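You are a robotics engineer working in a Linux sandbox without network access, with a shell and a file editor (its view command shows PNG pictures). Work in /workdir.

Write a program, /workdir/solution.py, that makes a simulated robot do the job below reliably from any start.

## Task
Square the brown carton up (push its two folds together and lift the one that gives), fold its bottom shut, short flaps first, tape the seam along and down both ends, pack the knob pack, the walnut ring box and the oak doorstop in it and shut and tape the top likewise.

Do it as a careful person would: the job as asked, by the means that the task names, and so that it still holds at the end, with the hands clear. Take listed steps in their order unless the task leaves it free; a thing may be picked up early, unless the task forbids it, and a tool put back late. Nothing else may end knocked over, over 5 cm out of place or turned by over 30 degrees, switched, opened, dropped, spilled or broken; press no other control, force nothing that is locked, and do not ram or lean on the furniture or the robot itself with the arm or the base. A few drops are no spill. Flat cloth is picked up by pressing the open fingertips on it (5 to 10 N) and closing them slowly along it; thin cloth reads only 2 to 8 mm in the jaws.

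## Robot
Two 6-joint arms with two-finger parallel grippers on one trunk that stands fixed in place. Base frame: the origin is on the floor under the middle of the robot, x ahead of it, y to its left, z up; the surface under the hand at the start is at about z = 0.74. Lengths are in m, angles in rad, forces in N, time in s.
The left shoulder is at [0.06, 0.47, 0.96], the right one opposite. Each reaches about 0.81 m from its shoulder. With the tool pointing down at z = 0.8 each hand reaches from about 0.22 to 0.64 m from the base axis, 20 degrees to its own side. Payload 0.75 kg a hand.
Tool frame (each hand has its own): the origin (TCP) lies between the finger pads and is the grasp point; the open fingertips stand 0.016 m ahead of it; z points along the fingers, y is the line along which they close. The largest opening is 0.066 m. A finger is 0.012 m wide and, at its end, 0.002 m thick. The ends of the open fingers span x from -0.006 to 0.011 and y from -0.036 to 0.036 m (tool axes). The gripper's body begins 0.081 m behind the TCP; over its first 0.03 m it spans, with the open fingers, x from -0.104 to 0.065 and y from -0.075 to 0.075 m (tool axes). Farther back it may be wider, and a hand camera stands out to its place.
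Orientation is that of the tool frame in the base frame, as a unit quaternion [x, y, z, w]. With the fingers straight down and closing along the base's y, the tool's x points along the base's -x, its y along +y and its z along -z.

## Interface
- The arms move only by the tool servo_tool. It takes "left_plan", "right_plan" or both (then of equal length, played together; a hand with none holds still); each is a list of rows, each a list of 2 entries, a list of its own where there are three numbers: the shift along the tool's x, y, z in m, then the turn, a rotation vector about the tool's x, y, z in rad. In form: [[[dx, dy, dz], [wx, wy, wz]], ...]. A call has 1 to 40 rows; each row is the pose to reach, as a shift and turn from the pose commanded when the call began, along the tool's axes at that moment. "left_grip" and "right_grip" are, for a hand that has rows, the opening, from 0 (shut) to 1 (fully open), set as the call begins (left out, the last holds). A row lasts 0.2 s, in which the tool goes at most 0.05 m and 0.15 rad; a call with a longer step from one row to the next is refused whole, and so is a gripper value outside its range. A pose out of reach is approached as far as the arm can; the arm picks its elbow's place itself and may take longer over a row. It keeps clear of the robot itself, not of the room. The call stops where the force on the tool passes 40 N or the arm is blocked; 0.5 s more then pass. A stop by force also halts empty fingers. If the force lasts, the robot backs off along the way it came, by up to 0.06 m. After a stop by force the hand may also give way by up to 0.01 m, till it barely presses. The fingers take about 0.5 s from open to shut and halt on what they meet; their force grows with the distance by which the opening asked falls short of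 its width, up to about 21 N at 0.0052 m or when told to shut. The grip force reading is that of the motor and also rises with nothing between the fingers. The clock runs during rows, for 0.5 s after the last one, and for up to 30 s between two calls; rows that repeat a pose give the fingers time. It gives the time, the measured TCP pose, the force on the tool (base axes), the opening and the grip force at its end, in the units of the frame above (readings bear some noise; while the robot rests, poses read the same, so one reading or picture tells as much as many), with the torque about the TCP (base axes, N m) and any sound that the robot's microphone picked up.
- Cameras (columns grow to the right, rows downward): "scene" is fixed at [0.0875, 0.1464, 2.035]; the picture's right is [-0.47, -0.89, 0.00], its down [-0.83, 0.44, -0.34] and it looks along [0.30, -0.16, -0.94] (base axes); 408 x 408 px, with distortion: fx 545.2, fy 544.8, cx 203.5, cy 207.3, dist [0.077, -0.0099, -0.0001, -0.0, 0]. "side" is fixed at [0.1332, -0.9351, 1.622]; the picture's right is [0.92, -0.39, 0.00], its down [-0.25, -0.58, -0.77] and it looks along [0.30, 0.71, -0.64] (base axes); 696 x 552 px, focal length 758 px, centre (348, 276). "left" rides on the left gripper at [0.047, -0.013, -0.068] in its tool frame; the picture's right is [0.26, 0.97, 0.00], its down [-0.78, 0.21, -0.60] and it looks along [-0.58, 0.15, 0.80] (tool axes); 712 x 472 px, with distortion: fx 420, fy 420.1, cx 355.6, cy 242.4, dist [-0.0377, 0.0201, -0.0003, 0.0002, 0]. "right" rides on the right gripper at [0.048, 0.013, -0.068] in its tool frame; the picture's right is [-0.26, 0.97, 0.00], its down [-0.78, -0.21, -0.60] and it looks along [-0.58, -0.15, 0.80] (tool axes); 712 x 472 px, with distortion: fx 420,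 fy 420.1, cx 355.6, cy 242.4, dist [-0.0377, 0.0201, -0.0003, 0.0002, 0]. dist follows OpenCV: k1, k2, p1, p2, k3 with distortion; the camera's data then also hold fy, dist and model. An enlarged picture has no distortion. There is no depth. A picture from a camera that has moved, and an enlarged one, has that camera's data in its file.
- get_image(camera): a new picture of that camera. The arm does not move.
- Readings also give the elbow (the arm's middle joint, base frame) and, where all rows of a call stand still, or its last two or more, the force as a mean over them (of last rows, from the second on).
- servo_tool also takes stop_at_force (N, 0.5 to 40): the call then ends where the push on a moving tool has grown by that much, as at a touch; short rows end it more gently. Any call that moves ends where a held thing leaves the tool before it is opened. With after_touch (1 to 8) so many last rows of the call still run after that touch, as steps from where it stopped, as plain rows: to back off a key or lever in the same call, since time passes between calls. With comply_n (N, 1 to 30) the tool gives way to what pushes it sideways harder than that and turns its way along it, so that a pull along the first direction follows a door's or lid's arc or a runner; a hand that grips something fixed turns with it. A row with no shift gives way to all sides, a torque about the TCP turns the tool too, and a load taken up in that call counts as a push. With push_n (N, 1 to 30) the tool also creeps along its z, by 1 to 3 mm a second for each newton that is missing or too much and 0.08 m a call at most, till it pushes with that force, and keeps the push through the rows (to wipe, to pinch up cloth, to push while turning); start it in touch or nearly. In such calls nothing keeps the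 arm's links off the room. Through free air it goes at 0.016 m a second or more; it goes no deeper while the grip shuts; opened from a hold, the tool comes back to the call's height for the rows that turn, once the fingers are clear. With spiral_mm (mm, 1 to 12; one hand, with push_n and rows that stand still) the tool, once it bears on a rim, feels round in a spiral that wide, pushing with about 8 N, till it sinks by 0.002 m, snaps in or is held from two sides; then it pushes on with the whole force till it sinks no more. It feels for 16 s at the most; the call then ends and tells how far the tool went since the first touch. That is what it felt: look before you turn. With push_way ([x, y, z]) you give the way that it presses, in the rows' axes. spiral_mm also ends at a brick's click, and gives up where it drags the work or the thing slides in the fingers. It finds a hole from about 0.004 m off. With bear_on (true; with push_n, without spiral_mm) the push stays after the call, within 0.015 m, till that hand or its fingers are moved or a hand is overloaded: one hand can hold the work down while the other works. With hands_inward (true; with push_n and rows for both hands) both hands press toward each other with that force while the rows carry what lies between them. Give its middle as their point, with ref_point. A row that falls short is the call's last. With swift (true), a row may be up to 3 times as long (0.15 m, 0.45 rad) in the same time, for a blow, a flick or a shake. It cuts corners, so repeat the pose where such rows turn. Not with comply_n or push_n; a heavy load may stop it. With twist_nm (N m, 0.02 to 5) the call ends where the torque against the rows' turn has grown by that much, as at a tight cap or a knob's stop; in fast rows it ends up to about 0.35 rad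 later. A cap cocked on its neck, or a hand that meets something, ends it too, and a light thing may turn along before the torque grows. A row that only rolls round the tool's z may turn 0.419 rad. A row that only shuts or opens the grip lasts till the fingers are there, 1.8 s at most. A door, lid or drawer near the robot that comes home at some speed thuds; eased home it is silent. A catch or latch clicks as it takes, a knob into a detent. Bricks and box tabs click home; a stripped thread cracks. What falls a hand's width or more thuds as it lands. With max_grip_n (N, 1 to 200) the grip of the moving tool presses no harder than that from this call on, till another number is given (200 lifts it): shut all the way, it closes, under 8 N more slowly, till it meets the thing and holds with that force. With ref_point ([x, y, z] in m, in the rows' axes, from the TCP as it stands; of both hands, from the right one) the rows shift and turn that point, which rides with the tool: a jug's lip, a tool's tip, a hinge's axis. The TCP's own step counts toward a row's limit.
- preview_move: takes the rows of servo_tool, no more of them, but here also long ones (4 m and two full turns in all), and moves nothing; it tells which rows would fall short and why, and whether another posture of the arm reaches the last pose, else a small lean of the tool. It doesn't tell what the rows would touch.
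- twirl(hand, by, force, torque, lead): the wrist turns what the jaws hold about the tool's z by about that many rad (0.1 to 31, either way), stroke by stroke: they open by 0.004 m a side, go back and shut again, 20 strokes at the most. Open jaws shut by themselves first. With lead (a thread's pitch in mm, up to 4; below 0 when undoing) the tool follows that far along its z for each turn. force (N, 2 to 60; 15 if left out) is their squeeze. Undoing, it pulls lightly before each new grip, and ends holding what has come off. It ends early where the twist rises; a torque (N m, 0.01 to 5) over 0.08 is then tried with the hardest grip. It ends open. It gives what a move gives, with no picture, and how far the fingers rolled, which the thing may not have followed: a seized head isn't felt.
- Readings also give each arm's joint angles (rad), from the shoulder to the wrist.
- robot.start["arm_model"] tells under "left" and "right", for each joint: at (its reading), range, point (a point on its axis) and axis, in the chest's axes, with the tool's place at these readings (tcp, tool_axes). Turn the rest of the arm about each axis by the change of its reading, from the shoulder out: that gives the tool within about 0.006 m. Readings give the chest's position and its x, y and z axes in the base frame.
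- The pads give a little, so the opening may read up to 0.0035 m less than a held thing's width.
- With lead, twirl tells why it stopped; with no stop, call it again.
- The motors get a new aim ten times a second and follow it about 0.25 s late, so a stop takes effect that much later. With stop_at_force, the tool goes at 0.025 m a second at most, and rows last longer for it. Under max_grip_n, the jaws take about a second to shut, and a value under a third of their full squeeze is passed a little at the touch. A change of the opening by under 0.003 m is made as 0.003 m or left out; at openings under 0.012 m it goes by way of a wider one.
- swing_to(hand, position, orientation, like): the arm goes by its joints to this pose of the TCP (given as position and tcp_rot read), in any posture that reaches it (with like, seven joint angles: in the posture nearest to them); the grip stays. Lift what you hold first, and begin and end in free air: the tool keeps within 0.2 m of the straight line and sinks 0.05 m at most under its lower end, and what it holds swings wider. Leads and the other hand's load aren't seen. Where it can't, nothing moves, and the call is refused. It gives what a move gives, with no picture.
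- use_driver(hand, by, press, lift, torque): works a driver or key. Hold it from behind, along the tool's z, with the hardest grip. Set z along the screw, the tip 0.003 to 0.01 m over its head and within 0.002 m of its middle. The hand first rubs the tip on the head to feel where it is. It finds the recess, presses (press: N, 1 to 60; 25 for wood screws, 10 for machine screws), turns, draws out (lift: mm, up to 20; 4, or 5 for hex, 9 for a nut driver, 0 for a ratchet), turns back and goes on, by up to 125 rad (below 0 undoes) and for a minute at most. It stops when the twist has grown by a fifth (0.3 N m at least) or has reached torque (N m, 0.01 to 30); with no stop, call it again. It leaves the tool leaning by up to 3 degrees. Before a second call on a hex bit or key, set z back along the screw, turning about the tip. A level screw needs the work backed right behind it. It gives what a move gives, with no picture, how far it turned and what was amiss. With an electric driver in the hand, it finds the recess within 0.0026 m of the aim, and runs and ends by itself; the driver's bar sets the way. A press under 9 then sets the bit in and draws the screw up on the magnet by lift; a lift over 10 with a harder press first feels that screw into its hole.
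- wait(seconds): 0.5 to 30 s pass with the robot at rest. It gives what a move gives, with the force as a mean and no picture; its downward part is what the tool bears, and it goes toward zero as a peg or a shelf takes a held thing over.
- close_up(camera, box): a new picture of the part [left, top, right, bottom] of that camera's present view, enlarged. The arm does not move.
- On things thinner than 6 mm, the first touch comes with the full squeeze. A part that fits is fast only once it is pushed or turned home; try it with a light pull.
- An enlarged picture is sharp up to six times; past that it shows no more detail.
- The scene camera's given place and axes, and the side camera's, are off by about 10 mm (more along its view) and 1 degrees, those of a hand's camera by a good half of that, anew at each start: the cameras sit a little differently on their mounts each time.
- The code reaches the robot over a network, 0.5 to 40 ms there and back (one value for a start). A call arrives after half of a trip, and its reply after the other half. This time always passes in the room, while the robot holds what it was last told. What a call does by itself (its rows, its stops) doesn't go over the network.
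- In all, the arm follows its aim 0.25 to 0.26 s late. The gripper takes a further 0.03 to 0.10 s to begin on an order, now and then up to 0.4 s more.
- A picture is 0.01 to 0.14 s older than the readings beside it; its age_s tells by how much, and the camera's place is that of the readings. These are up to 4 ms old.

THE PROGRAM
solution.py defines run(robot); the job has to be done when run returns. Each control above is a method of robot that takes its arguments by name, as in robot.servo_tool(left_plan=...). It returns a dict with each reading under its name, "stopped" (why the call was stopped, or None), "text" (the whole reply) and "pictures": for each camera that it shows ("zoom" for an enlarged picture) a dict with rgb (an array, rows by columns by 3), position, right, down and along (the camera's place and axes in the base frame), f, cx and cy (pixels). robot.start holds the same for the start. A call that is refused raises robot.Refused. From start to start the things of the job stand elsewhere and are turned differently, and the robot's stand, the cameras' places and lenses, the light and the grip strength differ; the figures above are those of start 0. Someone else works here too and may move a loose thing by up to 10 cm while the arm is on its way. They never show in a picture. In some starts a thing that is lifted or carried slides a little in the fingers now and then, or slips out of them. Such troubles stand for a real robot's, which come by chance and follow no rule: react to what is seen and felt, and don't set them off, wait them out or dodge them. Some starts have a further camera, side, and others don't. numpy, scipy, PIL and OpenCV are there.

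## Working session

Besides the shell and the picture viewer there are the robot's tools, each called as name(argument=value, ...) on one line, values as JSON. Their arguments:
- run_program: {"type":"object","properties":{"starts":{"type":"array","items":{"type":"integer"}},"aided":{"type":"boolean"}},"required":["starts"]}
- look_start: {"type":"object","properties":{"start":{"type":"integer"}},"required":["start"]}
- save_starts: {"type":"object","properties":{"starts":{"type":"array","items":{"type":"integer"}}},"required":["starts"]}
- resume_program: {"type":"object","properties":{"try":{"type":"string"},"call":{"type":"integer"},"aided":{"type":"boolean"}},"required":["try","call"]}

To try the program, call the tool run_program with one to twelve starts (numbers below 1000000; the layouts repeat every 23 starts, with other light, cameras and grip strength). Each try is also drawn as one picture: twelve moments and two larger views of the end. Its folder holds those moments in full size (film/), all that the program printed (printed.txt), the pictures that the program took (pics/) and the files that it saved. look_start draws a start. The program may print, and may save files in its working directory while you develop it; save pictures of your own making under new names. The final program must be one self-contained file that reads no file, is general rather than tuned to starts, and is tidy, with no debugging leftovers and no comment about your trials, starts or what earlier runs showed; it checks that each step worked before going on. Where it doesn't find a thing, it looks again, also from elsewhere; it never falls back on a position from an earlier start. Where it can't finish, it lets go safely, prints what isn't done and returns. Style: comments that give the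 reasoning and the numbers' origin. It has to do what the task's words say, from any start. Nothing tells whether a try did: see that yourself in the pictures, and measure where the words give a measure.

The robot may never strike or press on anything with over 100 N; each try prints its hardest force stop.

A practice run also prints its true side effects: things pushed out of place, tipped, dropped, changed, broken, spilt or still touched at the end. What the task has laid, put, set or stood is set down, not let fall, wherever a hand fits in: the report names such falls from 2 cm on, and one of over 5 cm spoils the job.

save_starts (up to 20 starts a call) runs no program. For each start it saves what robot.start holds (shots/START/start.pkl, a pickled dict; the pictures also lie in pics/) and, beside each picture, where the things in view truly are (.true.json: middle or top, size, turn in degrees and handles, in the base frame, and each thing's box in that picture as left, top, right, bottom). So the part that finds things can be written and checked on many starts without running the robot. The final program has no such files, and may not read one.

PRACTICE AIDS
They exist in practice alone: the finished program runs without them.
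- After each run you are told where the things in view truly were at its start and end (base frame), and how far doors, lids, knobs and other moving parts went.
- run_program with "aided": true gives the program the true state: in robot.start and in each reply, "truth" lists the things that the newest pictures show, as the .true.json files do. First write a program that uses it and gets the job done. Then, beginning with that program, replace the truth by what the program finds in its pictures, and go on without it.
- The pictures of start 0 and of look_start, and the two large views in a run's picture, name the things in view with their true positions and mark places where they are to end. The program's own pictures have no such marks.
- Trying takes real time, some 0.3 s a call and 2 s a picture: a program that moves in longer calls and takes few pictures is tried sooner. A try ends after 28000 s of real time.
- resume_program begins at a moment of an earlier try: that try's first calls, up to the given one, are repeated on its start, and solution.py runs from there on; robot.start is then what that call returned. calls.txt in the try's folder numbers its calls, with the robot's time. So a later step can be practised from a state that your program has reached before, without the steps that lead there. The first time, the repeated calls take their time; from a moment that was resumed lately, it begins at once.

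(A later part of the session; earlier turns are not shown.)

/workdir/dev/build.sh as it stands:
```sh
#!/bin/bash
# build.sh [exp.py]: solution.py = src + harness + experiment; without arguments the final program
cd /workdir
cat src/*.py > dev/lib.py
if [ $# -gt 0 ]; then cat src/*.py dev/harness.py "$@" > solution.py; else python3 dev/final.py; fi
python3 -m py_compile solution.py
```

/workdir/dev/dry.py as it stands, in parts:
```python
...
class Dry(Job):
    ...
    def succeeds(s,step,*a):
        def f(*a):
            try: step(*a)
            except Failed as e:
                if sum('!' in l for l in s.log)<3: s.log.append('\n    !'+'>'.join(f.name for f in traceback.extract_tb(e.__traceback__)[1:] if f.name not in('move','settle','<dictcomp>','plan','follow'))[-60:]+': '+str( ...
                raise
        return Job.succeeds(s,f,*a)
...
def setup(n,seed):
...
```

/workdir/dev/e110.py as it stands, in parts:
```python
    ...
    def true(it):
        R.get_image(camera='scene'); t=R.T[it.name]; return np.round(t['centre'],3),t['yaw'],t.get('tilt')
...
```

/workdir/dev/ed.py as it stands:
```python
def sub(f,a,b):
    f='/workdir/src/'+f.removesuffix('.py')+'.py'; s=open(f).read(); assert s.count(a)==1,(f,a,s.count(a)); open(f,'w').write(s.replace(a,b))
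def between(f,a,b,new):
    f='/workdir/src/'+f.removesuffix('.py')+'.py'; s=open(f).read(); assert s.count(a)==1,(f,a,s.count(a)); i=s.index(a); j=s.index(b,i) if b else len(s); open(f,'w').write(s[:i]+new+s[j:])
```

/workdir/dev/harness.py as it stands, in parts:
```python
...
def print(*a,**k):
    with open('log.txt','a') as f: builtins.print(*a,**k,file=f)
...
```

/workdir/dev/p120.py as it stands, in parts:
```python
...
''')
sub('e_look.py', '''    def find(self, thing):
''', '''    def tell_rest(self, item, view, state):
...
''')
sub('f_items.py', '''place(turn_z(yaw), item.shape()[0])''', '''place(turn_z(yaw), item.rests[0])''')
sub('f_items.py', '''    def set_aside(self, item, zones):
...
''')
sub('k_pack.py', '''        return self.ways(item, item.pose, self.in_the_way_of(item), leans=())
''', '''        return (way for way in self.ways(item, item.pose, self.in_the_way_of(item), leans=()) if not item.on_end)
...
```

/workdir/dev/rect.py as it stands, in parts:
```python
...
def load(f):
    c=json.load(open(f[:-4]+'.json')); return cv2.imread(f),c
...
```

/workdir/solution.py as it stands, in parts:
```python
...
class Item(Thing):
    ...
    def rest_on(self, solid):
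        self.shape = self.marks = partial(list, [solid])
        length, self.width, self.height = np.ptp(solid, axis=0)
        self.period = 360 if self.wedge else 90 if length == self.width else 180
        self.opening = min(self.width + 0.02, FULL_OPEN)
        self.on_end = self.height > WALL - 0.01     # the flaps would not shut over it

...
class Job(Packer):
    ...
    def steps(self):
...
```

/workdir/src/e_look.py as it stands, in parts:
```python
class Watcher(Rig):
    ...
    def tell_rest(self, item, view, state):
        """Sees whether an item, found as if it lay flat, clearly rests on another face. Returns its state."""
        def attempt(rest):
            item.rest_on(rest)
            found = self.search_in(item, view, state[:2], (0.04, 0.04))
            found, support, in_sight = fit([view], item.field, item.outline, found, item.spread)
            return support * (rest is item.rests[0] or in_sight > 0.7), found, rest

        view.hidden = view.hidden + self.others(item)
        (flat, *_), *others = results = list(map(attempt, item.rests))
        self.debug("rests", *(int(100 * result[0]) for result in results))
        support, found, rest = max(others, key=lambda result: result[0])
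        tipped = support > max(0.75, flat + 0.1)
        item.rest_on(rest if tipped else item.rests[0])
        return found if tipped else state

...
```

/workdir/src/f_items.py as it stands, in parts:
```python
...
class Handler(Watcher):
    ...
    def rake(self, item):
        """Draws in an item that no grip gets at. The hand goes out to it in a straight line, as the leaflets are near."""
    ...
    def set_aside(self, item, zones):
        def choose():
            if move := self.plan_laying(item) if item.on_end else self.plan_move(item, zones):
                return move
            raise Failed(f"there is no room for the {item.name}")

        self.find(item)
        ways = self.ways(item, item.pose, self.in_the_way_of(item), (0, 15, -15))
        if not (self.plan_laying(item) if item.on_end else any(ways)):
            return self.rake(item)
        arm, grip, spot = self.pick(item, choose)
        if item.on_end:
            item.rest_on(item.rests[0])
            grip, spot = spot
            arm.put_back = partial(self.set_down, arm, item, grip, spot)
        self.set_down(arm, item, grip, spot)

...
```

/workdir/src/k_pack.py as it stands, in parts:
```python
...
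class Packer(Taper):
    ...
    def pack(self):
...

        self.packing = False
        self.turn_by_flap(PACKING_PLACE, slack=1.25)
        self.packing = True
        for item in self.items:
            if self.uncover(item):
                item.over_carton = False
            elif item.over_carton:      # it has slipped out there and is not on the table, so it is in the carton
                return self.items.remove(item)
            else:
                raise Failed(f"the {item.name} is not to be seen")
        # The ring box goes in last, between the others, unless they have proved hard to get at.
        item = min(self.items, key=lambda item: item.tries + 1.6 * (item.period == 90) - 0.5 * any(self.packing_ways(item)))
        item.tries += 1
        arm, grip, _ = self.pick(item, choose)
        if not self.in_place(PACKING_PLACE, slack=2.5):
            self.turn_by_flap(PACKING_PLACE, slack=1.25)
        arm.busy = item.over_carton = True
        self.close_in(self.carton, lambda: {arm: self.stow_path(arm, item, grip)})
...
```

```bash
cd /workdir/dev; python3 - <<'EOF'
from ed import *
sub('k_pack.py','''                return self.items.remove(item)
''','''                self.items.remove(item)
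                return
''')
sub('f_items.py','''            return self.rake(item)
''','''            self.rake(item)
            return
''')
sub('e_look.py','''"""Sees whether an item, found as if it lay flat, clearly rests on another face. Returns its state."""''','''"""Has an item lie flat unless it clearly rests on another face, and returns its state for that."""''')
EOF
./build.sh; cat > d122.py <<'EOF'
from dry import *
for mode in ('hidden','inside','end','side'):
    g=setup(12,0); S=list(g.steps())
    for name,step in S[2:8 if mode in('hidden','inside') else 6]: g.succeeds(step)
    it=g.items[0]; real=g.look_for
    def look(t):
        if t is it and (mode=='inside' or g.carton.state[1]>-0.08): t.seen=False; return False
        t.seen=True; return True
    if mode=='hidden': it.state=np.array([.51,.046,-48.]); g.look_for=look
    if mode=='inside': it.over_carton=True; g.look_for=look
    if mode=='end': it.rest_on(it.rests[2]); it.state=np.array([.55,.145,0.])
    if mode=='side':
        for i in g.items: i.rest_on(i.rests[1])
    g.log=[]; g.hits={}
    print(mode,[g.succeeds(step) for name,step in S[8 if mode in('hidden','inside') else 6:]],len(g.items),''.join(g.log),g.hits)
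EOF
OMP_NUM_THREADS=1 timeout 75 python3 d122.py 2>&1 | cut -c1-500; diff solution_118.py ../solution.py | grep -c '^[<>]'; awk 'length>125' ../solution.py | wc -l; awk 'length>125' solution_118.py | wc -l
```

```text
hidden [True, True] 0 w {('carton', 'fold_short_flaps>fold_along'): np.float64(0.009925651558141624), ('carton', 'fold_short_flaps'): np.float64(0.012496583976879139)}
inside [True, True] 0  {('carton', 'fold_short_flaps>fold_along'): np.float64(0.009925651558141624), ('carton', 'fold_short_flaps'): np.float64(0.012496583976879139)}
end [True, True, True, True] 0 okkkw {('walnut', 'rearrange>set_aside>pick'): np.float64(0.012331782441635908), ('carton', 'fold_short_flaps>fold_along'): np.float64(0.009925651558141624), ('carton', 'fold_short_flaps'): np.float64(0.012496583976879139)}
side [True, True, True, True] 0 owk {('carton', 'fold_short_flaps>fold_along'): np.float64(0.009925651558141624), ('carton', 'fold_short_flaps'): np.float64(0.012496583976879139)}
128
9
9
```

```bash
cd /workdir; cp solution.py dev/solution_121.py; cp -r src dev/src_121; grep -c "debug\|harness\|pickle" solution.py
```

```text
0
```

run_program(starts=[150,191,192,193,194,195])

```text
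start 150: the program ran to its end; ended at 1687 s after 929 calls; force stops 0; side effects: none; picture: runs/121_start150/film.png
truly, at the start (base frame, m): brown carton middle [0.415, -0.146, 0.742], turned -78.0 degrees; knob pack middle [0.491, 0.047, 0.756], turned 176.0 degrees; brown carton inside top [0.373, -0.155, 0.808], turned -78.0 degrees; walnut ring box middle [0.545, 0.129, 0.759], turned -49.0 degrees; oak doorstop middle [0.336, 0.127, 0.757], turned 179.0 degrees; brown carton back bottom flap middle [0.362, -0.29, 0.75], turned to 0.0 degrees (shut 90.0, open 0.0); brown carton front bottom flap middle [0.335, -0.163, 0.742], turned to 0.0 degrees (shut 90.0, open 0.0); brown carton left bottom flap middle [0.333, -0.133, 0.748], turned to 0.0 degrees (shut 90.0, open 0.0); brown carton back wall middle [0.442, -0.273, 0.75], turned to 178.0 degrees (shut 90.0, open 0.0); brown carton right bottom flap middle [0.372, -0.319, 0.744], turned to -0.0 degrees (shut 90.0, open 0.0); brown carton left wall middle [0.408, -0.117, 0.748], turned to 2.0 degrees (shut 90.0, open 0.0); brown carton right wall middle [0.448, -0.303, 0.744], turned to 2.0 degrees (shut 90.0, open 0.0); brown carton back top flap middle [0.521, -0.256, 0.75], turned to 0.0 degrees (shut 90.0, open 0.0); brown carton left top flap middle [0.484, -0.1, 0.748], turned to 0.0 degrees (shut 90.0, open 0.0); brown carton front top flap middle [0.494, -0.129, 0.742], turned to 0.0 degrees (shut 90.0, open 0.0); brown carton right top flap middle [0.524, -0.286, 0.744], turned to -0.0 degrees (shut 90.0, open 0.0)
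truly, at the end (base frame, m): brown carton middle [0.326, -0.09, 0.79], turned 143.0 degrees; knob pack middle [0.41, -0.084, 0.763], turned 52.0 degrees; brown carton inside top [0.367, -0.037, 0.748], turned 143.0 degrees; walnut ring box middle [0.382, -0.008, 0.763], turned -37.0 degrees; oak doorstop middle [0.32, 0.006, 0.764], turned 49.0 degrees; red tape gun middle [0.421, -0.499, 0.769], turned 10.0 degrees
truly, parts that move: brown carton back bottom flap turns from 90 (shut) to 0 (open) degrees: 0 at the start, -0.8 to 90.4 on the way, 90 at the end; brown carton front bottom flap turns from 90 (shut) to 0 (open) degrees: 0 at the start, -0.1 to 90.4 on the way, 90 at the end; brown carton left bottom flap turns from 90 (shut) to 0 (open) degrees: 0 at the start, -11.7 to 147.3 on the way, 89.7 at the end; brown carton back wall turns from 90 (shut) to 0 (open) degrees: 178 at the start, 45 to 178 on the way, 92.9 at the end; brown carton right bottom flap turns from 90 (shut) to 0 (open) degrees: -0 at the start, -11.8 to 148.3 on the way, 89.7 at the end; brown carton left wall turns from 90 (shut) to 0 (open) degrees: 2 at the start, 2 to 135 on the way, 87.1 at the end; brown carton right wall turns from 90 (shut) to 0 (open) degrees: 2 at the start, 2 to 135 on the way, 87.1 at the end; brown carton back top flap turns from 90 (shut) to 0 (open) degrees: 0 at the start, -1.3 to 90.4 on the way, 90.4 at the end
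Trouble: stopped in row 7 (left hand): the held thing left the tool; the commanded pose is now the measured one
Trouble: stopped in row 7 (right hand): the held thing left the tool; the commanded pose is now the measured one
Trouble: stopped in row 8 (right hand): the held thing left the tool; the commanded pose is now the measured one
The carton is packed, shut and taped.

start 191: the program ran to its end; ended at 1533 s after 836 calls; force stops 0; side effects: none; picture: runs/121_start191/film.png
truly, at the start (base frame, m): brown carton middle [0.39, -0.14, 0.742], turned -90.0 degrees; knob pack middle [0.458, 0.028, 0.756], turned 169.0 degrees; brown carton inside top [0.348, -0.14, 0.808], turned -90.0 degrees; walnut ring box middle [0.327, 0.149, 0.759], turned -8.0 degrees; oak doorstop middle [0.481, 0.117, 0.757], turned -165.0 degrees; brown carton left bottom flap middle [0.313, -0.11, 0.748], turned to 0.0 degrees (shut 90.0, open 0.0); brown carton front bottom flap middle [0.309, -0.14, 0.742], turned to 0.0 degrees (shut 90.0, open 0.0); brown carton left wall middle [0.39, -0.11, 0.748], turned to 2.0 degrees (shut 90.0, open 0.0); brown carton back bottom flap middle [0.309, -0.27, 0.75], turned to 0.0 degrees (shut 90.0, open 0.0); brown carton back wall middle [0.39, -0.27, 0.75], turned to 178.0 degrees (shut 90.0, open 0.0); brown carton right bottom flap middle [0.312, -0.3, 0.744], turned to -0.0 degrees (shut 90.0, open 0.0); brown carton left top flap middle [0.467, -0.11, 0.748], turned to 0.0 degrees (shut 90.0, open 0.0); brown carton right wall middle [0.39, -0.3, 0.744], turned to 2.0 degrees (shut 90.0, open 0.0); brown carton front top flap middle [0.471, -0.14, 0.742], turned to 0.0 degrees (shut 90.0, open 0.0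); brown carton back top flap middle [0.471, -0.27, 0.75], turned to 0.0 degrees (shut 90.0, open 0.0); brown carton right top flap middle [0.467, -0.3, 0.744], turned to -0.0 degrees (shut 90.0, open 0.0)
truly, at the end (base frame, m): brown carton middle [0.324, -0.093, 0.79], turned 143.0 degrees; knob pack middle [0.419, -0.069, 0.763], turned -128.0 degrees; brown carton inside top [0.364, -0.039, 0.748], turned 143.0 degrees; walnut ring box middle [0.377, -0.011, 0.763], turned 52.0 degrees; oak doorstop middle [0.311, -0.004, 0.764], turned -123.0 degrees; red tape gun middle [0.432, -0.51, 0.769], turned 10.0 degrees
truly, parts that move: brown carton left bottom flap turns from 90 (shut) to 0 (open) degrees: 0 at the start, -12 to 148 on the way, 89.7 at the end; brown carton front bottom flap turns from 90 (shut) to 0 (open) degrees: 0 at the start, 0 to 90.4 on the way, 90 at the end; brown carton left wall turns from 90 (shut) to 0 (open) degrees: 2 at the start, 2 to 135 on the way, 87 at the end; brown carton back bottom flap turns from 90 (shut) to 0 (open) degrees: 0 at the start, 0 to 90.4 on the way, 90 at the end; brown carton back wall turns from 90 (shut) to 0 (open) degrees: 178 at the start, 45 to 178 on the way, 93 at the end; brown carton right bottom flap turns from 90 (shut) to 0 (open) degrees: -0 at the start, -10.1 to 147.2 on the way, 89.7 at the end; brown carton left top flap turns from 90 (shut) to 0 (open) degrees: 0 at the start, 0 to 145.6 on the way, 90.1 at the end; brown carton right wall turns from 90 (shut) to 0 (open) degrees: 2 at the start, 2 to 135 on the way, 87 at the end
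The carton is packed, shut and taped.

start 192: the program ran to its end; ended at 1472 s after 800 calls; force stops 0; side effects: none; picture: runs/121_start192/film.png
truly, at the start (base frame, m): brown carton middle [0.353, -0.218, 0.742], turned -78.0 degrees; knob pack middle [0.548, -0.03, 0.756], turned -77.0 degrees; brown carton inside top [0.312, -0.227, 0.808], turned -78.0 degrees; walnut ring box middle [0.552, 0.093, 0.759], turned -135.0 degrees; oak doorstop middle [0.367, 0.046, 0.757], turned 115.0 degrees; brown carton back bottom flap middle [0.302, -0.363, 0.75], turned to 0.0 degrees (shut 90.0, open 0.0); brown carton back wall middle [0.381, -0.345, 0.75], turned to 178.0 degrees (shut 90.0, open 0.0); brown carton right wall middle [0.388, -0.375, 0.744], turned to 2.0 degrees (shut 90.0, open 0.0); brown carton front bottom flap middle [0.274, -0.236, 0.742], turned to 0.0 degrees (shut 90.0, open 0.0); brown carton left bottom flap middle [0.271, -0.206, 0.748], turned to 0.0 degrees (shut 90.0, open 0.0); brown carton left wall middle [0.347, -0.189, 0.748], turned to 2.0 degrees (shut 90.0, open 0.0); brown carton back top flap middle [0.461, -0.328, 0.75], turned to 0.0 degrees (shut 90.0, open 0.0); brown carton front top flap middle [0.433, -0.201, 0.742], turned to 0.0 degrees (shut 90.0, open 0.0); brown carton left top flap middle [0.423, -0.172, 0.748], turned to 0.0 degrees (shut 90.0, open 0.0); red tape gun middle [0.426, -0.504, 0.769], turned 10.0 degrees; carton leaflet middle [0.704, -0.263, 0.873], turned -89.0 degrees
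truly, at the end (base frame, m): brown carton middle [0.328, -0.097, 0.79], turned 146.0 degrees; knob pack middle [0.422, -0.073, 0.763], turned 59.0 degrees; walnut ring box middle [0.343, -0.069, 0.762], turned 146.0 degrees; oak doorstop middle [0.313, -0.005, 0.764], turned 57.0 degrees; red tape gun middle [0.425, -0.507, 0.769], turned 10.0 degrees
truly, parts that move: brown carton back bottom flap turns from 90 (shut) to 0 (open) degrees: 0 at the start, 0 to 90.4 on the way, 90 at the end; brown carton back wall turns from 90 (shut) to 0 (open) degrees: 178 at the start, 45 to 178 on the way, 92.9 at the end; brown carton right wall turns from 90 (shut) to 0 (open) degrees: 2 at the start, 2 to 135 on the way, 87.1 at the end; brown carton front bottom flap turns from 90 (shut) to 0 (open) degrees: 0 at the start, 0 to 90.4 on the way, 90 at the end; brown carton left bottom flap turns from 90 (shut) to 0 (open) degrees: 0 at the start, -11.9 to 147.3 on the way, 89.7 at the end; brown carton left wall turns from 90 (shut) to 0 (open) degrees: 2 at the start, 2 to 135 on the way, 87.1 at the end; brown carton back top flap turns from 90 (shut) to 0 (open) degrees: 0 at the start, -1.1 to 90.4 on the way, 90.4 at the end; brown carton front top flap turns from 90 (shut) to 0 (open) degrees: 0 at the start, -0.9 to 90.4 on the way, 90.2 at the end
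Trouble: row 1 (row 1: the arm can't take that pose from this posture; short by 0.0 m and 0.052 rad)
The carton is packed, shut and taped.

start 193: the program ran to its end; ended at 1979 s after 1135 calls; force stops 0; side effects: none; picture: runs/121_start193/film.png
truly, at the start (base frame, m): brown carton middle [0.473, -0.233, 0.742], turned -128.0 degrees; knob pack middle [0.423, -0.036, 0.756], turned 14.0 degrees; brown carton inside top [0.44, -0.207, 0.808], turned -128.0 degrees; walnut ring box middle [0.398, 0.048, 0.759], turned -91.0 degrees; oak doorstop middle [0.503, 0.094, 0.757], turned 129.0 degrees; brown carton back top flap middle [0.458, -0.386, 0.75], turned to 0.0 degrees (shut 90.0, open 0.0); brown carton back wall middle [0.394, -0.336, 0.75], turned to 178.0 degrees (shut 90.0, open 0.0); brown carton left bottom flap middle [0.43, -0.162, 0.748], turned to 0.0 degrees (shut 90.0, open 0.0); red tape gun middle [0.475, -0.539, 0.769], turned 11.0 degrees; brown carton front bottom flap middle [0.409, -0.183, 0.742], turned to 0.0 degrees (shut 90.0, open 0.0); brown carton front top flap middle [0.537, -0.283, 0.742], turned to 0.0 degrees (shut 90.0, open 0.0); brown carton back bottom flap middle [0.329, -0.286, 0.75], turned to 0.0 degrees (shut 90.0, open 0.0); brown carton left top flap middle [0.553, -0.257, 0.748], turned to 0.0 degrees (shut 90.0, open 0.0); brown carton left wall middle [0.492, -0.209, 0.748], turned to 2.0 degrees (shut 90.0, open 0.0); carton leaflet middle [0.756, -0.242, 0.873], turned -90.0 degrees
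truly, at the end (base frame, m): brown carton middle [0.32, -0.093, 0.79], turned 145.0 degrees; knob pack middle [0.409, -0.067, 0.763], turned 54.0 degrees; brown carton inside top [0.359, -0.038, 0.748], turned 145.0 degrees; walnut ring box middle [0.367, -0.01, 0.764], turned 145.0 degrees; oak doorstop middle [0.307, -0.006, 0.764], turned -122.0 degrees; red tape gun middle [0.475, -0.54, 0.769], turned 11.0 degrees
truly, parts that move: brown carton back top flap turns from 90 (shut) to 0 (open) degrees: 0 at the start, -2.8 to 90.4 on the way, 90.4 at the end; brown carton back wall turns from 90 (shut) to 0 (open) degrees: 178 at the start, 45 to 178 on the way, 93 at the end; brown carton left bottom flap turns from 90 (shut) to 0 (open) degrees: 0 at the start, -14.4 to 148.3 on the way, 89.7 at the end; brown carton front bottom flap turns from 90 (shut) to 0 (open) degrees: 0 at the start, 0 to 90.4 on the way, 90 at the end; brown carton front top flap turns from 90 (shut) to 0 (open) degrees: 0 at the start, -2.3 to 90.4 on the way, 90.3 at the end; brown carton back bottom flap turns from 90 (shut) to 0 (open) degrees: 0 at the start, 0 to 90.4 on the way, 90 at the end; brown carton left top flap turns from 90 (shut) to 0 (open) degrees: 0 at the start, -2.3 to 145.2 on the way, 90 at the end; brown carton left wall turns from 90 (shut) to 0 (open) degrees: 2 at the start, 2 to 135 on the way, 87 at the end
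Trouble: the tape does not run all along the seam and down both ends
Trouble: stopped in row 7 (left hand): the held thing left the tool; the commanded pose is now the measured one
Trouble: the knob pack is not held squarely
The carton is packed, shut and taped.

start 194: the program ran to its end; ended at 1527 s after 851 calls; force stops 0; side effects: none; picture: runs/121_start194/film.png
truly, at the start (base frame, m): brown carton middle [0.455, -0.186, 0.742], turned -74.0 degrees; knob pack middle [0.524, 0.018, 0.756], turned 136.0 degrees; brown carton inside top [0.415, -0.198, 0.808], turned -74.0 degrees; walnut ring box middle [0.325, -0.009, 0.759], turned 9.0 degrees; oak doorstop middle [0.459, 0.124, 0.757], turned 167.0 degrees; brown carton back bottom flap middle [0.412, -0.333, 0.75], turned to 0.0 degrees (shut 90.0, open 0.0); brown carton front bottom flap middle [0.377, -0.208, 0.742], turned to 0.0 degrees (shut 90.0, open 0.0); brown carton back wall middle [0.491, -0.311, 0.75], turned to 178.0 degrees (shut 90.0, open 0.0); brown carton left bottom flap middle [0.372, -0.178, 0.748], turned to 0.0 degrees (shut 90.0, open 0.0); brown carton left wall middle [0.447, -0.157, 0.748], turned to 2.0 degrees (shut 90.0, open 0.0); red tape gun middle [0.457, -0.492, 0.769], turned 5.0 degrees; brown carton back top flap middle [0.569, -0.289, 0.75], turned to 0.0 degrees (shut 90.0, open 0.0); brown carton front top flap middle [0.533, -0.164, 0.742], turned to 0.0 degrees (shut 90.0, open 0.0); brown carton left top flap middle [0.521, -0.136, 0.748], turned to 0.0 degrees (shut 90.0, open 0.0); carton leaflet middle [0.742, -0.212, 0.873], turned -90.0 degrees
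truly, at the end (base frame, m): brown carton middle [0.321, -0.1, 0.79], turned 146.0 degrees; knob pack middle [0.413, -0.072, 0.763], turned -119.0 degrees; brown carton inside top [0.358, -0.044, 0.748], turned 146.0 degrees; walnut ring box middle [0.337, -0.068, 0.764], turned -122.0 degrees; oak doorstop middle [0.302, -0.009, 0.764], turned -122.0 degrees; red tape gun middle [0.453, -0.491, 0.769], turned 4.0 degrees
truly, parts that move: brown carton back bottom flap turns from 90 (shut) to 0 (open) degrees: 0 at the start, -0.3 to 90.4 on the way, 90 at the end; brown carton front bottom flap turns from 90 (shut) to 0 (open) degrees: 0 at the start, -0.6 to 90.4 on the way, 90 at the end; brown carton back wall turns from 90 (shut) to 0 (open) degrees: 178 at the start, 45 to 178 on the way, 93 at the end; brown carton left bottom flap turns from 90 (shut) to 0 (open) degrees: 0 at the start, -12.6 to 147.6 on the way, 89.7 at the end; brown carton left wall turns from 90 (shut) to 0 (open) degrees: 2 at the start, 2 to 135 on the way, 87 at the end; brown carton back top flap turns from 90 (shut) to 0 (open) degrees: 0 at the start, -1.9 to 90.4 on the way, 90.4 at the end; brown carton front top flap turns from 90 (shut) to 0 (open) degrees: 0 at the start, -2.4 to 90.4 on the way, 90.3 at the end; brown carton left top flap turns from 90 (shut) to 0 (open) degrees: 0 at the start, 0 to 145.5 on the way, 90 at the end
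The carton is packed, shut and taped.

start 195: the program ran to its end; ended at 2219 s after 1280 calls; force stops 0; side effects: none; picture: runs/121_start195/film.png
truly, at the start (base frame, m): brown carton middle [0.413, -0.073, 0.742], turned -68.0 degrees; knob pack middle [0.596, 0.125, 0.756], turned -99.0 degrees; brown carton inside top [0.374, -0.089, 0.808], turned -68.0 degrees; walnut ring box middle [0.349, 0.153, 0.759], turned 140.0 degrees; oak doorstop middle [0.467, 0.136, 0.757], turned -4.0 degrees; brown carton left bottom flap middle [0.33, -0.074, 0.748], turned to 0.0 degrees (shut 90.0, open 0.0); brown carton front bottom flap middle [0.337, -0.104, 0.742], turned to 0.0 degrees (shut 90.0, open 0.0); brown carton left wall middle [0.402, -0.045, 0.748], turned to 2.0 degrees (shut 90.0, open 0.0); brown carton left top flap middle [0.474, -0.016, 0.748], turned to 0.0 degrees (shut 90.0, open 0.0); brown carton back bottom flap middle [0.386, -0.224, 0.75], turned to 0.0 degrees (shut 90.0, open 0.0); brown carton front top flap middle [0.488, -0.043, 0.742], turned to 0.0 degrees (shut 90.0, open 0.0); brown carton right bottom flap middle [0.401, -0.251, 0.744], turned to -0.0 degrees (shut 90.0, open 0.0); brown carton back wall middle [0.461, -0.194, 0.75], turned to 178.0 degrees (shut 90.0, open 0.0); brown carton right wall middle [0.473, -0.222, 0.744], turned to 2.0 degrees (shut 90.0, open 0.0); brown carton back top flap middle [0.537, -0.163, 0.75], turned to 0.0 degrees (shut 90.0, open 0.0); brown carton right top flap middle [0.544, -0.193, 0.744], turned to -0.0 degrees (shut 90.0, open 0.0)
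truly, at the end (base frame, m): brown carton middle [0.325, -0.088, 0.79], turned 146.0 degrees; knob pack middle [0.409, -0.073, 0.763], turned -125.0 degrees; brown carton inside top [0.362, -0.032, 0.748], turned 146.0 degrees; walnut ring box middle [0.373, -0.004, 0.763], turned 146.0 degrees; oak doorstop middle [0.304, 0.001, 0.764], turned -123.0 degrees; red tape gun middle [0.466, -0.434, 0.769], turned 25.0 degrees
truly, parts that move: brown carton left bottom flap turns from 90 (shut) to 0 (open) degrees: 0 at the start, -11.5 to 147.2 on the way, 89.7 at the end; brown carton front bottom flap turns from 90 (shut) to 0 (open) degrees: 0 at the start, -0.6 to 90.4 on the way, 90 at the end; brown carton left wall turns from 90 (shut) to 0 (open) degrees: 2 at the start, 2 to 135 on the way, 87 at the end; brown carton left top flap turns from 90 (shut) to 0 (open) degrees: 0 at the start, 0 to 145.3 on the way, 89.9 at the end; brown carton back bottom flap turns from 90 (shut) to 0 (open) degrees: 0 at the start, 0 to 90.4 on the way, 90 at the end; brown carton front top flap turns from 90 (shut) to 0 (open) degrees: 0 at the start, -0.6 to 90.4 on the way, 90.2 at the end; brown carton right bottom flap turns from 90 (shut) to 0 (open) degrees: -0 at the start, -9.8 to 147.4 on the way, 89.7 at the end; brown carton back wall turns from 90 (shut) to 0 (open) degrees: 178 at the start, 45 to 178 on the way, 93 at the end
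Trouble: the tape gun is not in the hand
Trouble: the tape does not run all along the seam and down both ends
The carton is packed, shut and taped.
```

```bash
cd /workdir; for d in runs/121_*; do echo == $d $(wc -l < $d/calls.txt) $(stat -c %y $d/film | cut -c12-19); cat $d/printed.txt | cut -c1-170; done; cat dev/mm.py dev/ends.py
```

```text
== runs/121_start150 929 19:35:13
Trouble: stopped in row 7 (left hand): the held thing left the tool; the commanded pose is now the measured one
Trouble: stopped in row 7 (right hand): the held thing left the tool; the commanded pose is now the measured one
Trouble: stopped in row 8 (right hand): the held thing left the tool; the commanded pose is now the measured one
The carton is packed, shut and taped.
== runs/121_start191 836 19:31:54
The carton is packed, shut and taped.
== runs/121_start192 800 19:30:10
Trouble: row 1 (row 1: the arm can't take that pose from this posture; short by 0.0 m and 0.052 rad)
The carton is packed, shut and taped.
== runs/121_start193 1135 19:41:36
Trouble: the tape does not run all along the seam and down both ends
Trouble: stopped in row 7 (left hand): the held thing left the tool; the commanded pose is now the measured one
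Trouble: the knob pack is not held squarely
The carton is packed, shut and taped.
== runs/121_start194 851 19:30:59
The carton is packed, shut and taped.
== runs/121_start195 1280 19:49:01
Trouble: the tape gun is not in the hand
Trouble: the tape does not run all along the seam and down both ends
The carton is packed, shut and taped.
import sys,glob,cv2,numpy as np
# mm.py cols width globs...   (globs relative to runs/)
cols,w=int(sys.argv[1]),int(sys.argv[2]); fs=[f for p in sys.argv[3:] for f in sorted(glob.glob('/workdir/runs/'+p))]
ims=[cv2.imread(f) for f in fs]; h=max(int(w*i.shape[0]/i.shape[1]) for i in ims); out=[]
for f,i in zip(fs,ims):
    r=cv2.resize(i,(w,int(w*i.shape[0]/i.shape[1])),interpolation=cv2.INTER_AREA); c=np.zeros((h,w,3),np.uint8); c[:len(r)]=r
    cv2.putText(c,f.split('/')[3][4:]+' '+f.split('/')[-1][:12],(3,h-6),0,0.45,(0,255,255),1); out.append(c)
out+=[out[0]*0]*(-len(out)%cols)
cv2.imwrite('/workdir/dev/m.png',np.vstack([np.hstack(out[i:i+cols]) for i in range(0,len(out),cols)])); print(len(fs))
import sys,glob,cv2,numpy as np,os,re
# ends.py run : the last two hand-camera pictures of each try
run=sys.argv[1]; out=[]
for d in sorted(glob.glob('/workdir/runs/%s_start*'%run)):
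    fs=sorted([f for f in glob.glob(d+'/pics/*.png') if re.search('_(left|right)',f)],key=lambda f:int(os.path.basename(f).split('_')[0]))
    for f in fs[-2:]:
        i=cv2.resize(cv2.imread(f),(356,236),interpolation=cv2.INTER_AREA)
        cv2.putText(i,d.split('_')[-1]+' '+os.path.basename(f),(3,230),0,0.45,(0,255,255),1); out.append(i)
cols=4
out+=[out[0]*0]*(-len(out)%cols)
cv2.imwrite('/workdir/dev/m.png',np.vstack([np.hstack(out[i:i+cols]) for i in range(0,len(out),cols)]))
```

```bash
cd /workdir; python3 dev/mm.py 3 400 '121_start*/film/11_*.png'; cp dev/m.png dev/m_top.png; python3 dev/ends.py 121; cp dev/m.png dev/m_ends.png; python3 - <<'EOF'
import cv2,numpy as np,json,glob
out=[]
for n in (186,187,189,190):
    i=cv2.imread(f'runs/118_start{n}/film.png'); a=cv2.resize(i[400:600,1020:1220],(320,320),interpolation=cv2.INTER_CUBIC); b=cv2.resize(i[600:1000,120:520],(320,320),interpolation=cv2.INTER_AREA)
    cv2.putText(a,str(n),(4,20),0,0.7,(0,255,255),2); out.append(np.vstack([a,b]))
cv2.imwrite('dev/m_118.png',np.hstack(out))
for f in sorted(glob.glob('shots/11/pics/*.true.json')):
    d=json.load(open(f)); d=d if isinstance(d,list) else d.get('things',d)
    print([ (t['centre'],t['yaw']) for t in d if 'gun' in t['name']])
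EOF
for n in 184 185 186 187 189 190; do tail -1 runs/118_start$n/printed.txt; done; cmp solution.py dev/solution_121.py && cmp solution.py runs/121_start195/solution.py && echo same; grep -n "open(\|pickle\|truth\|imwrite\|debug" solution.py | head
```

```text
6
[]
[]
[]
[]
The carton is packed, shut and taped.
The carton is packed, shut and taped.
The carton is packed, shut and taped.
The carton is packed, shut and taped.
The carton is packed, shut and taped.
The carton is packed, shut and taped.
same
```

View /workdir/dev/m_top.png

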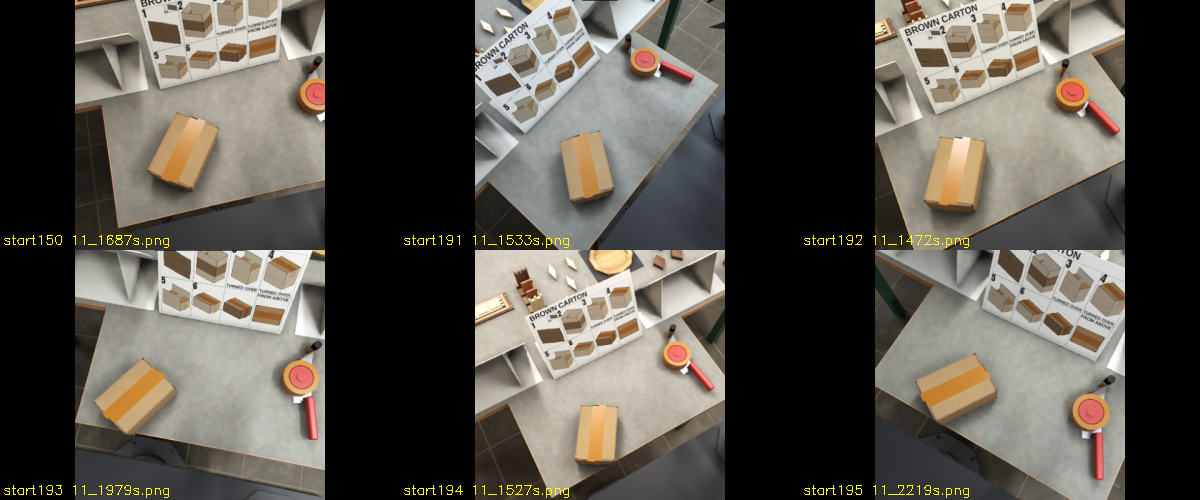

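View /workdir/dev/m_ends.png

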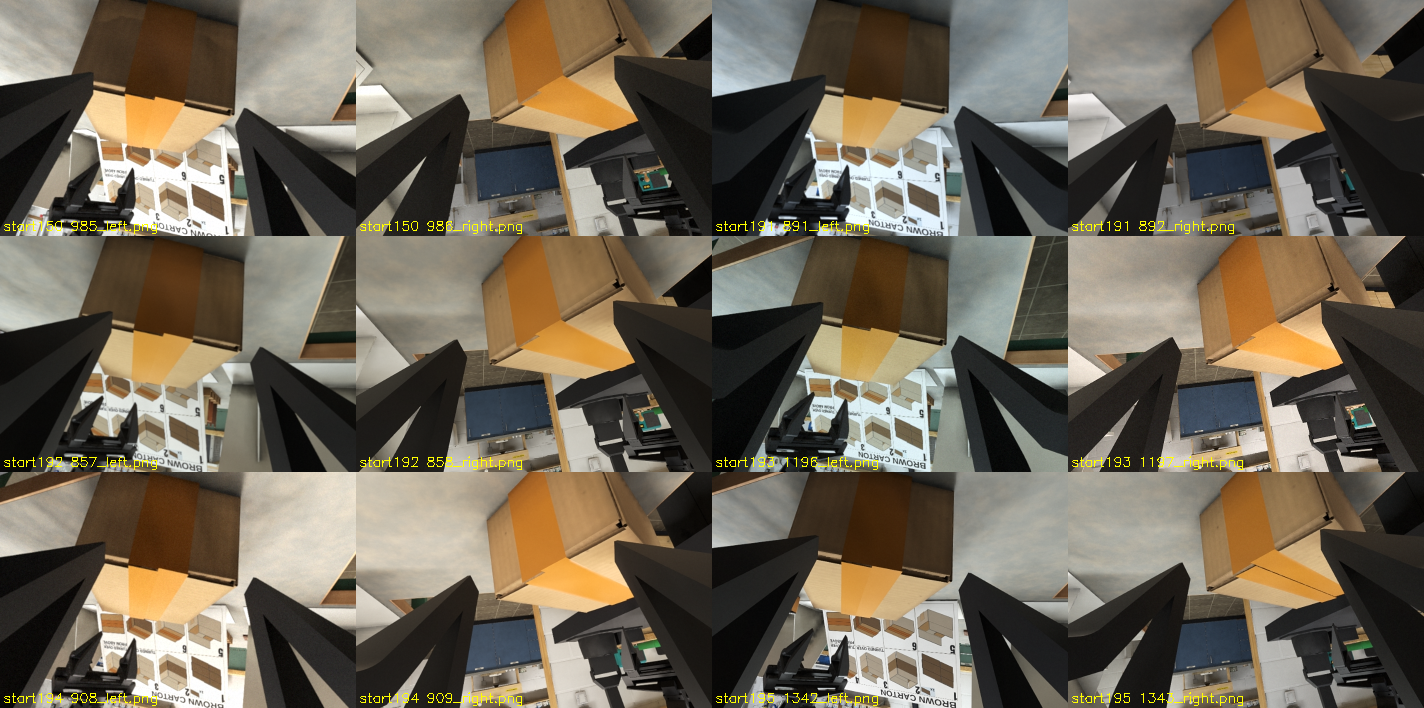

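View /workdir/dev/m_118.png

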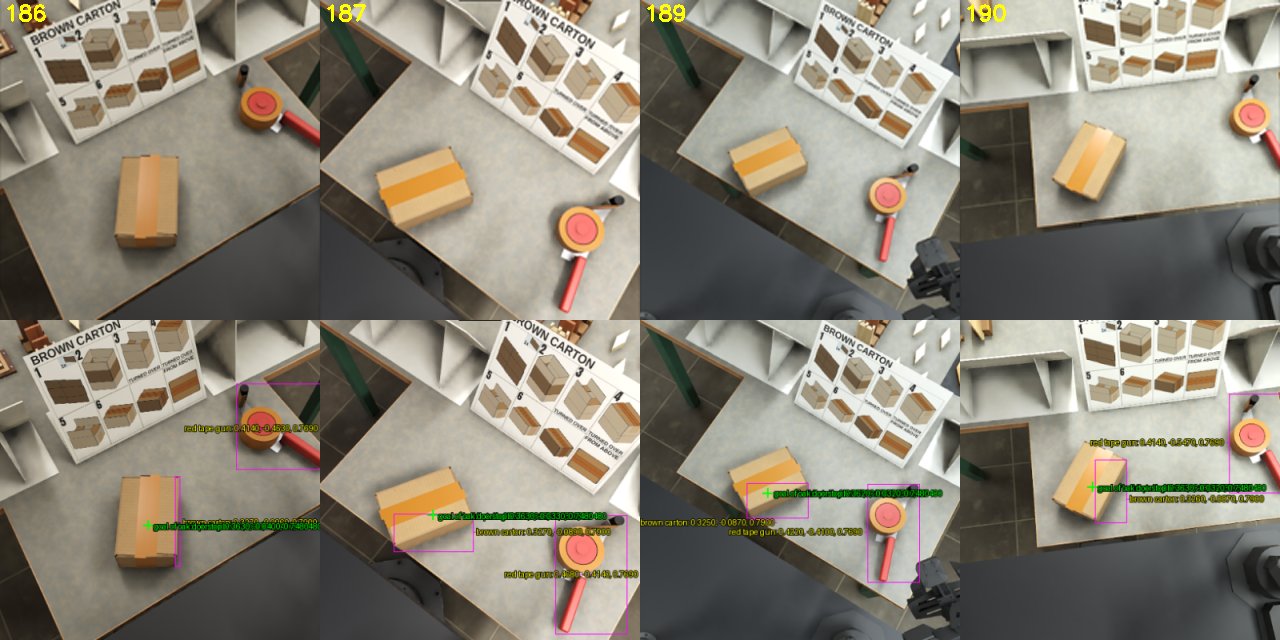

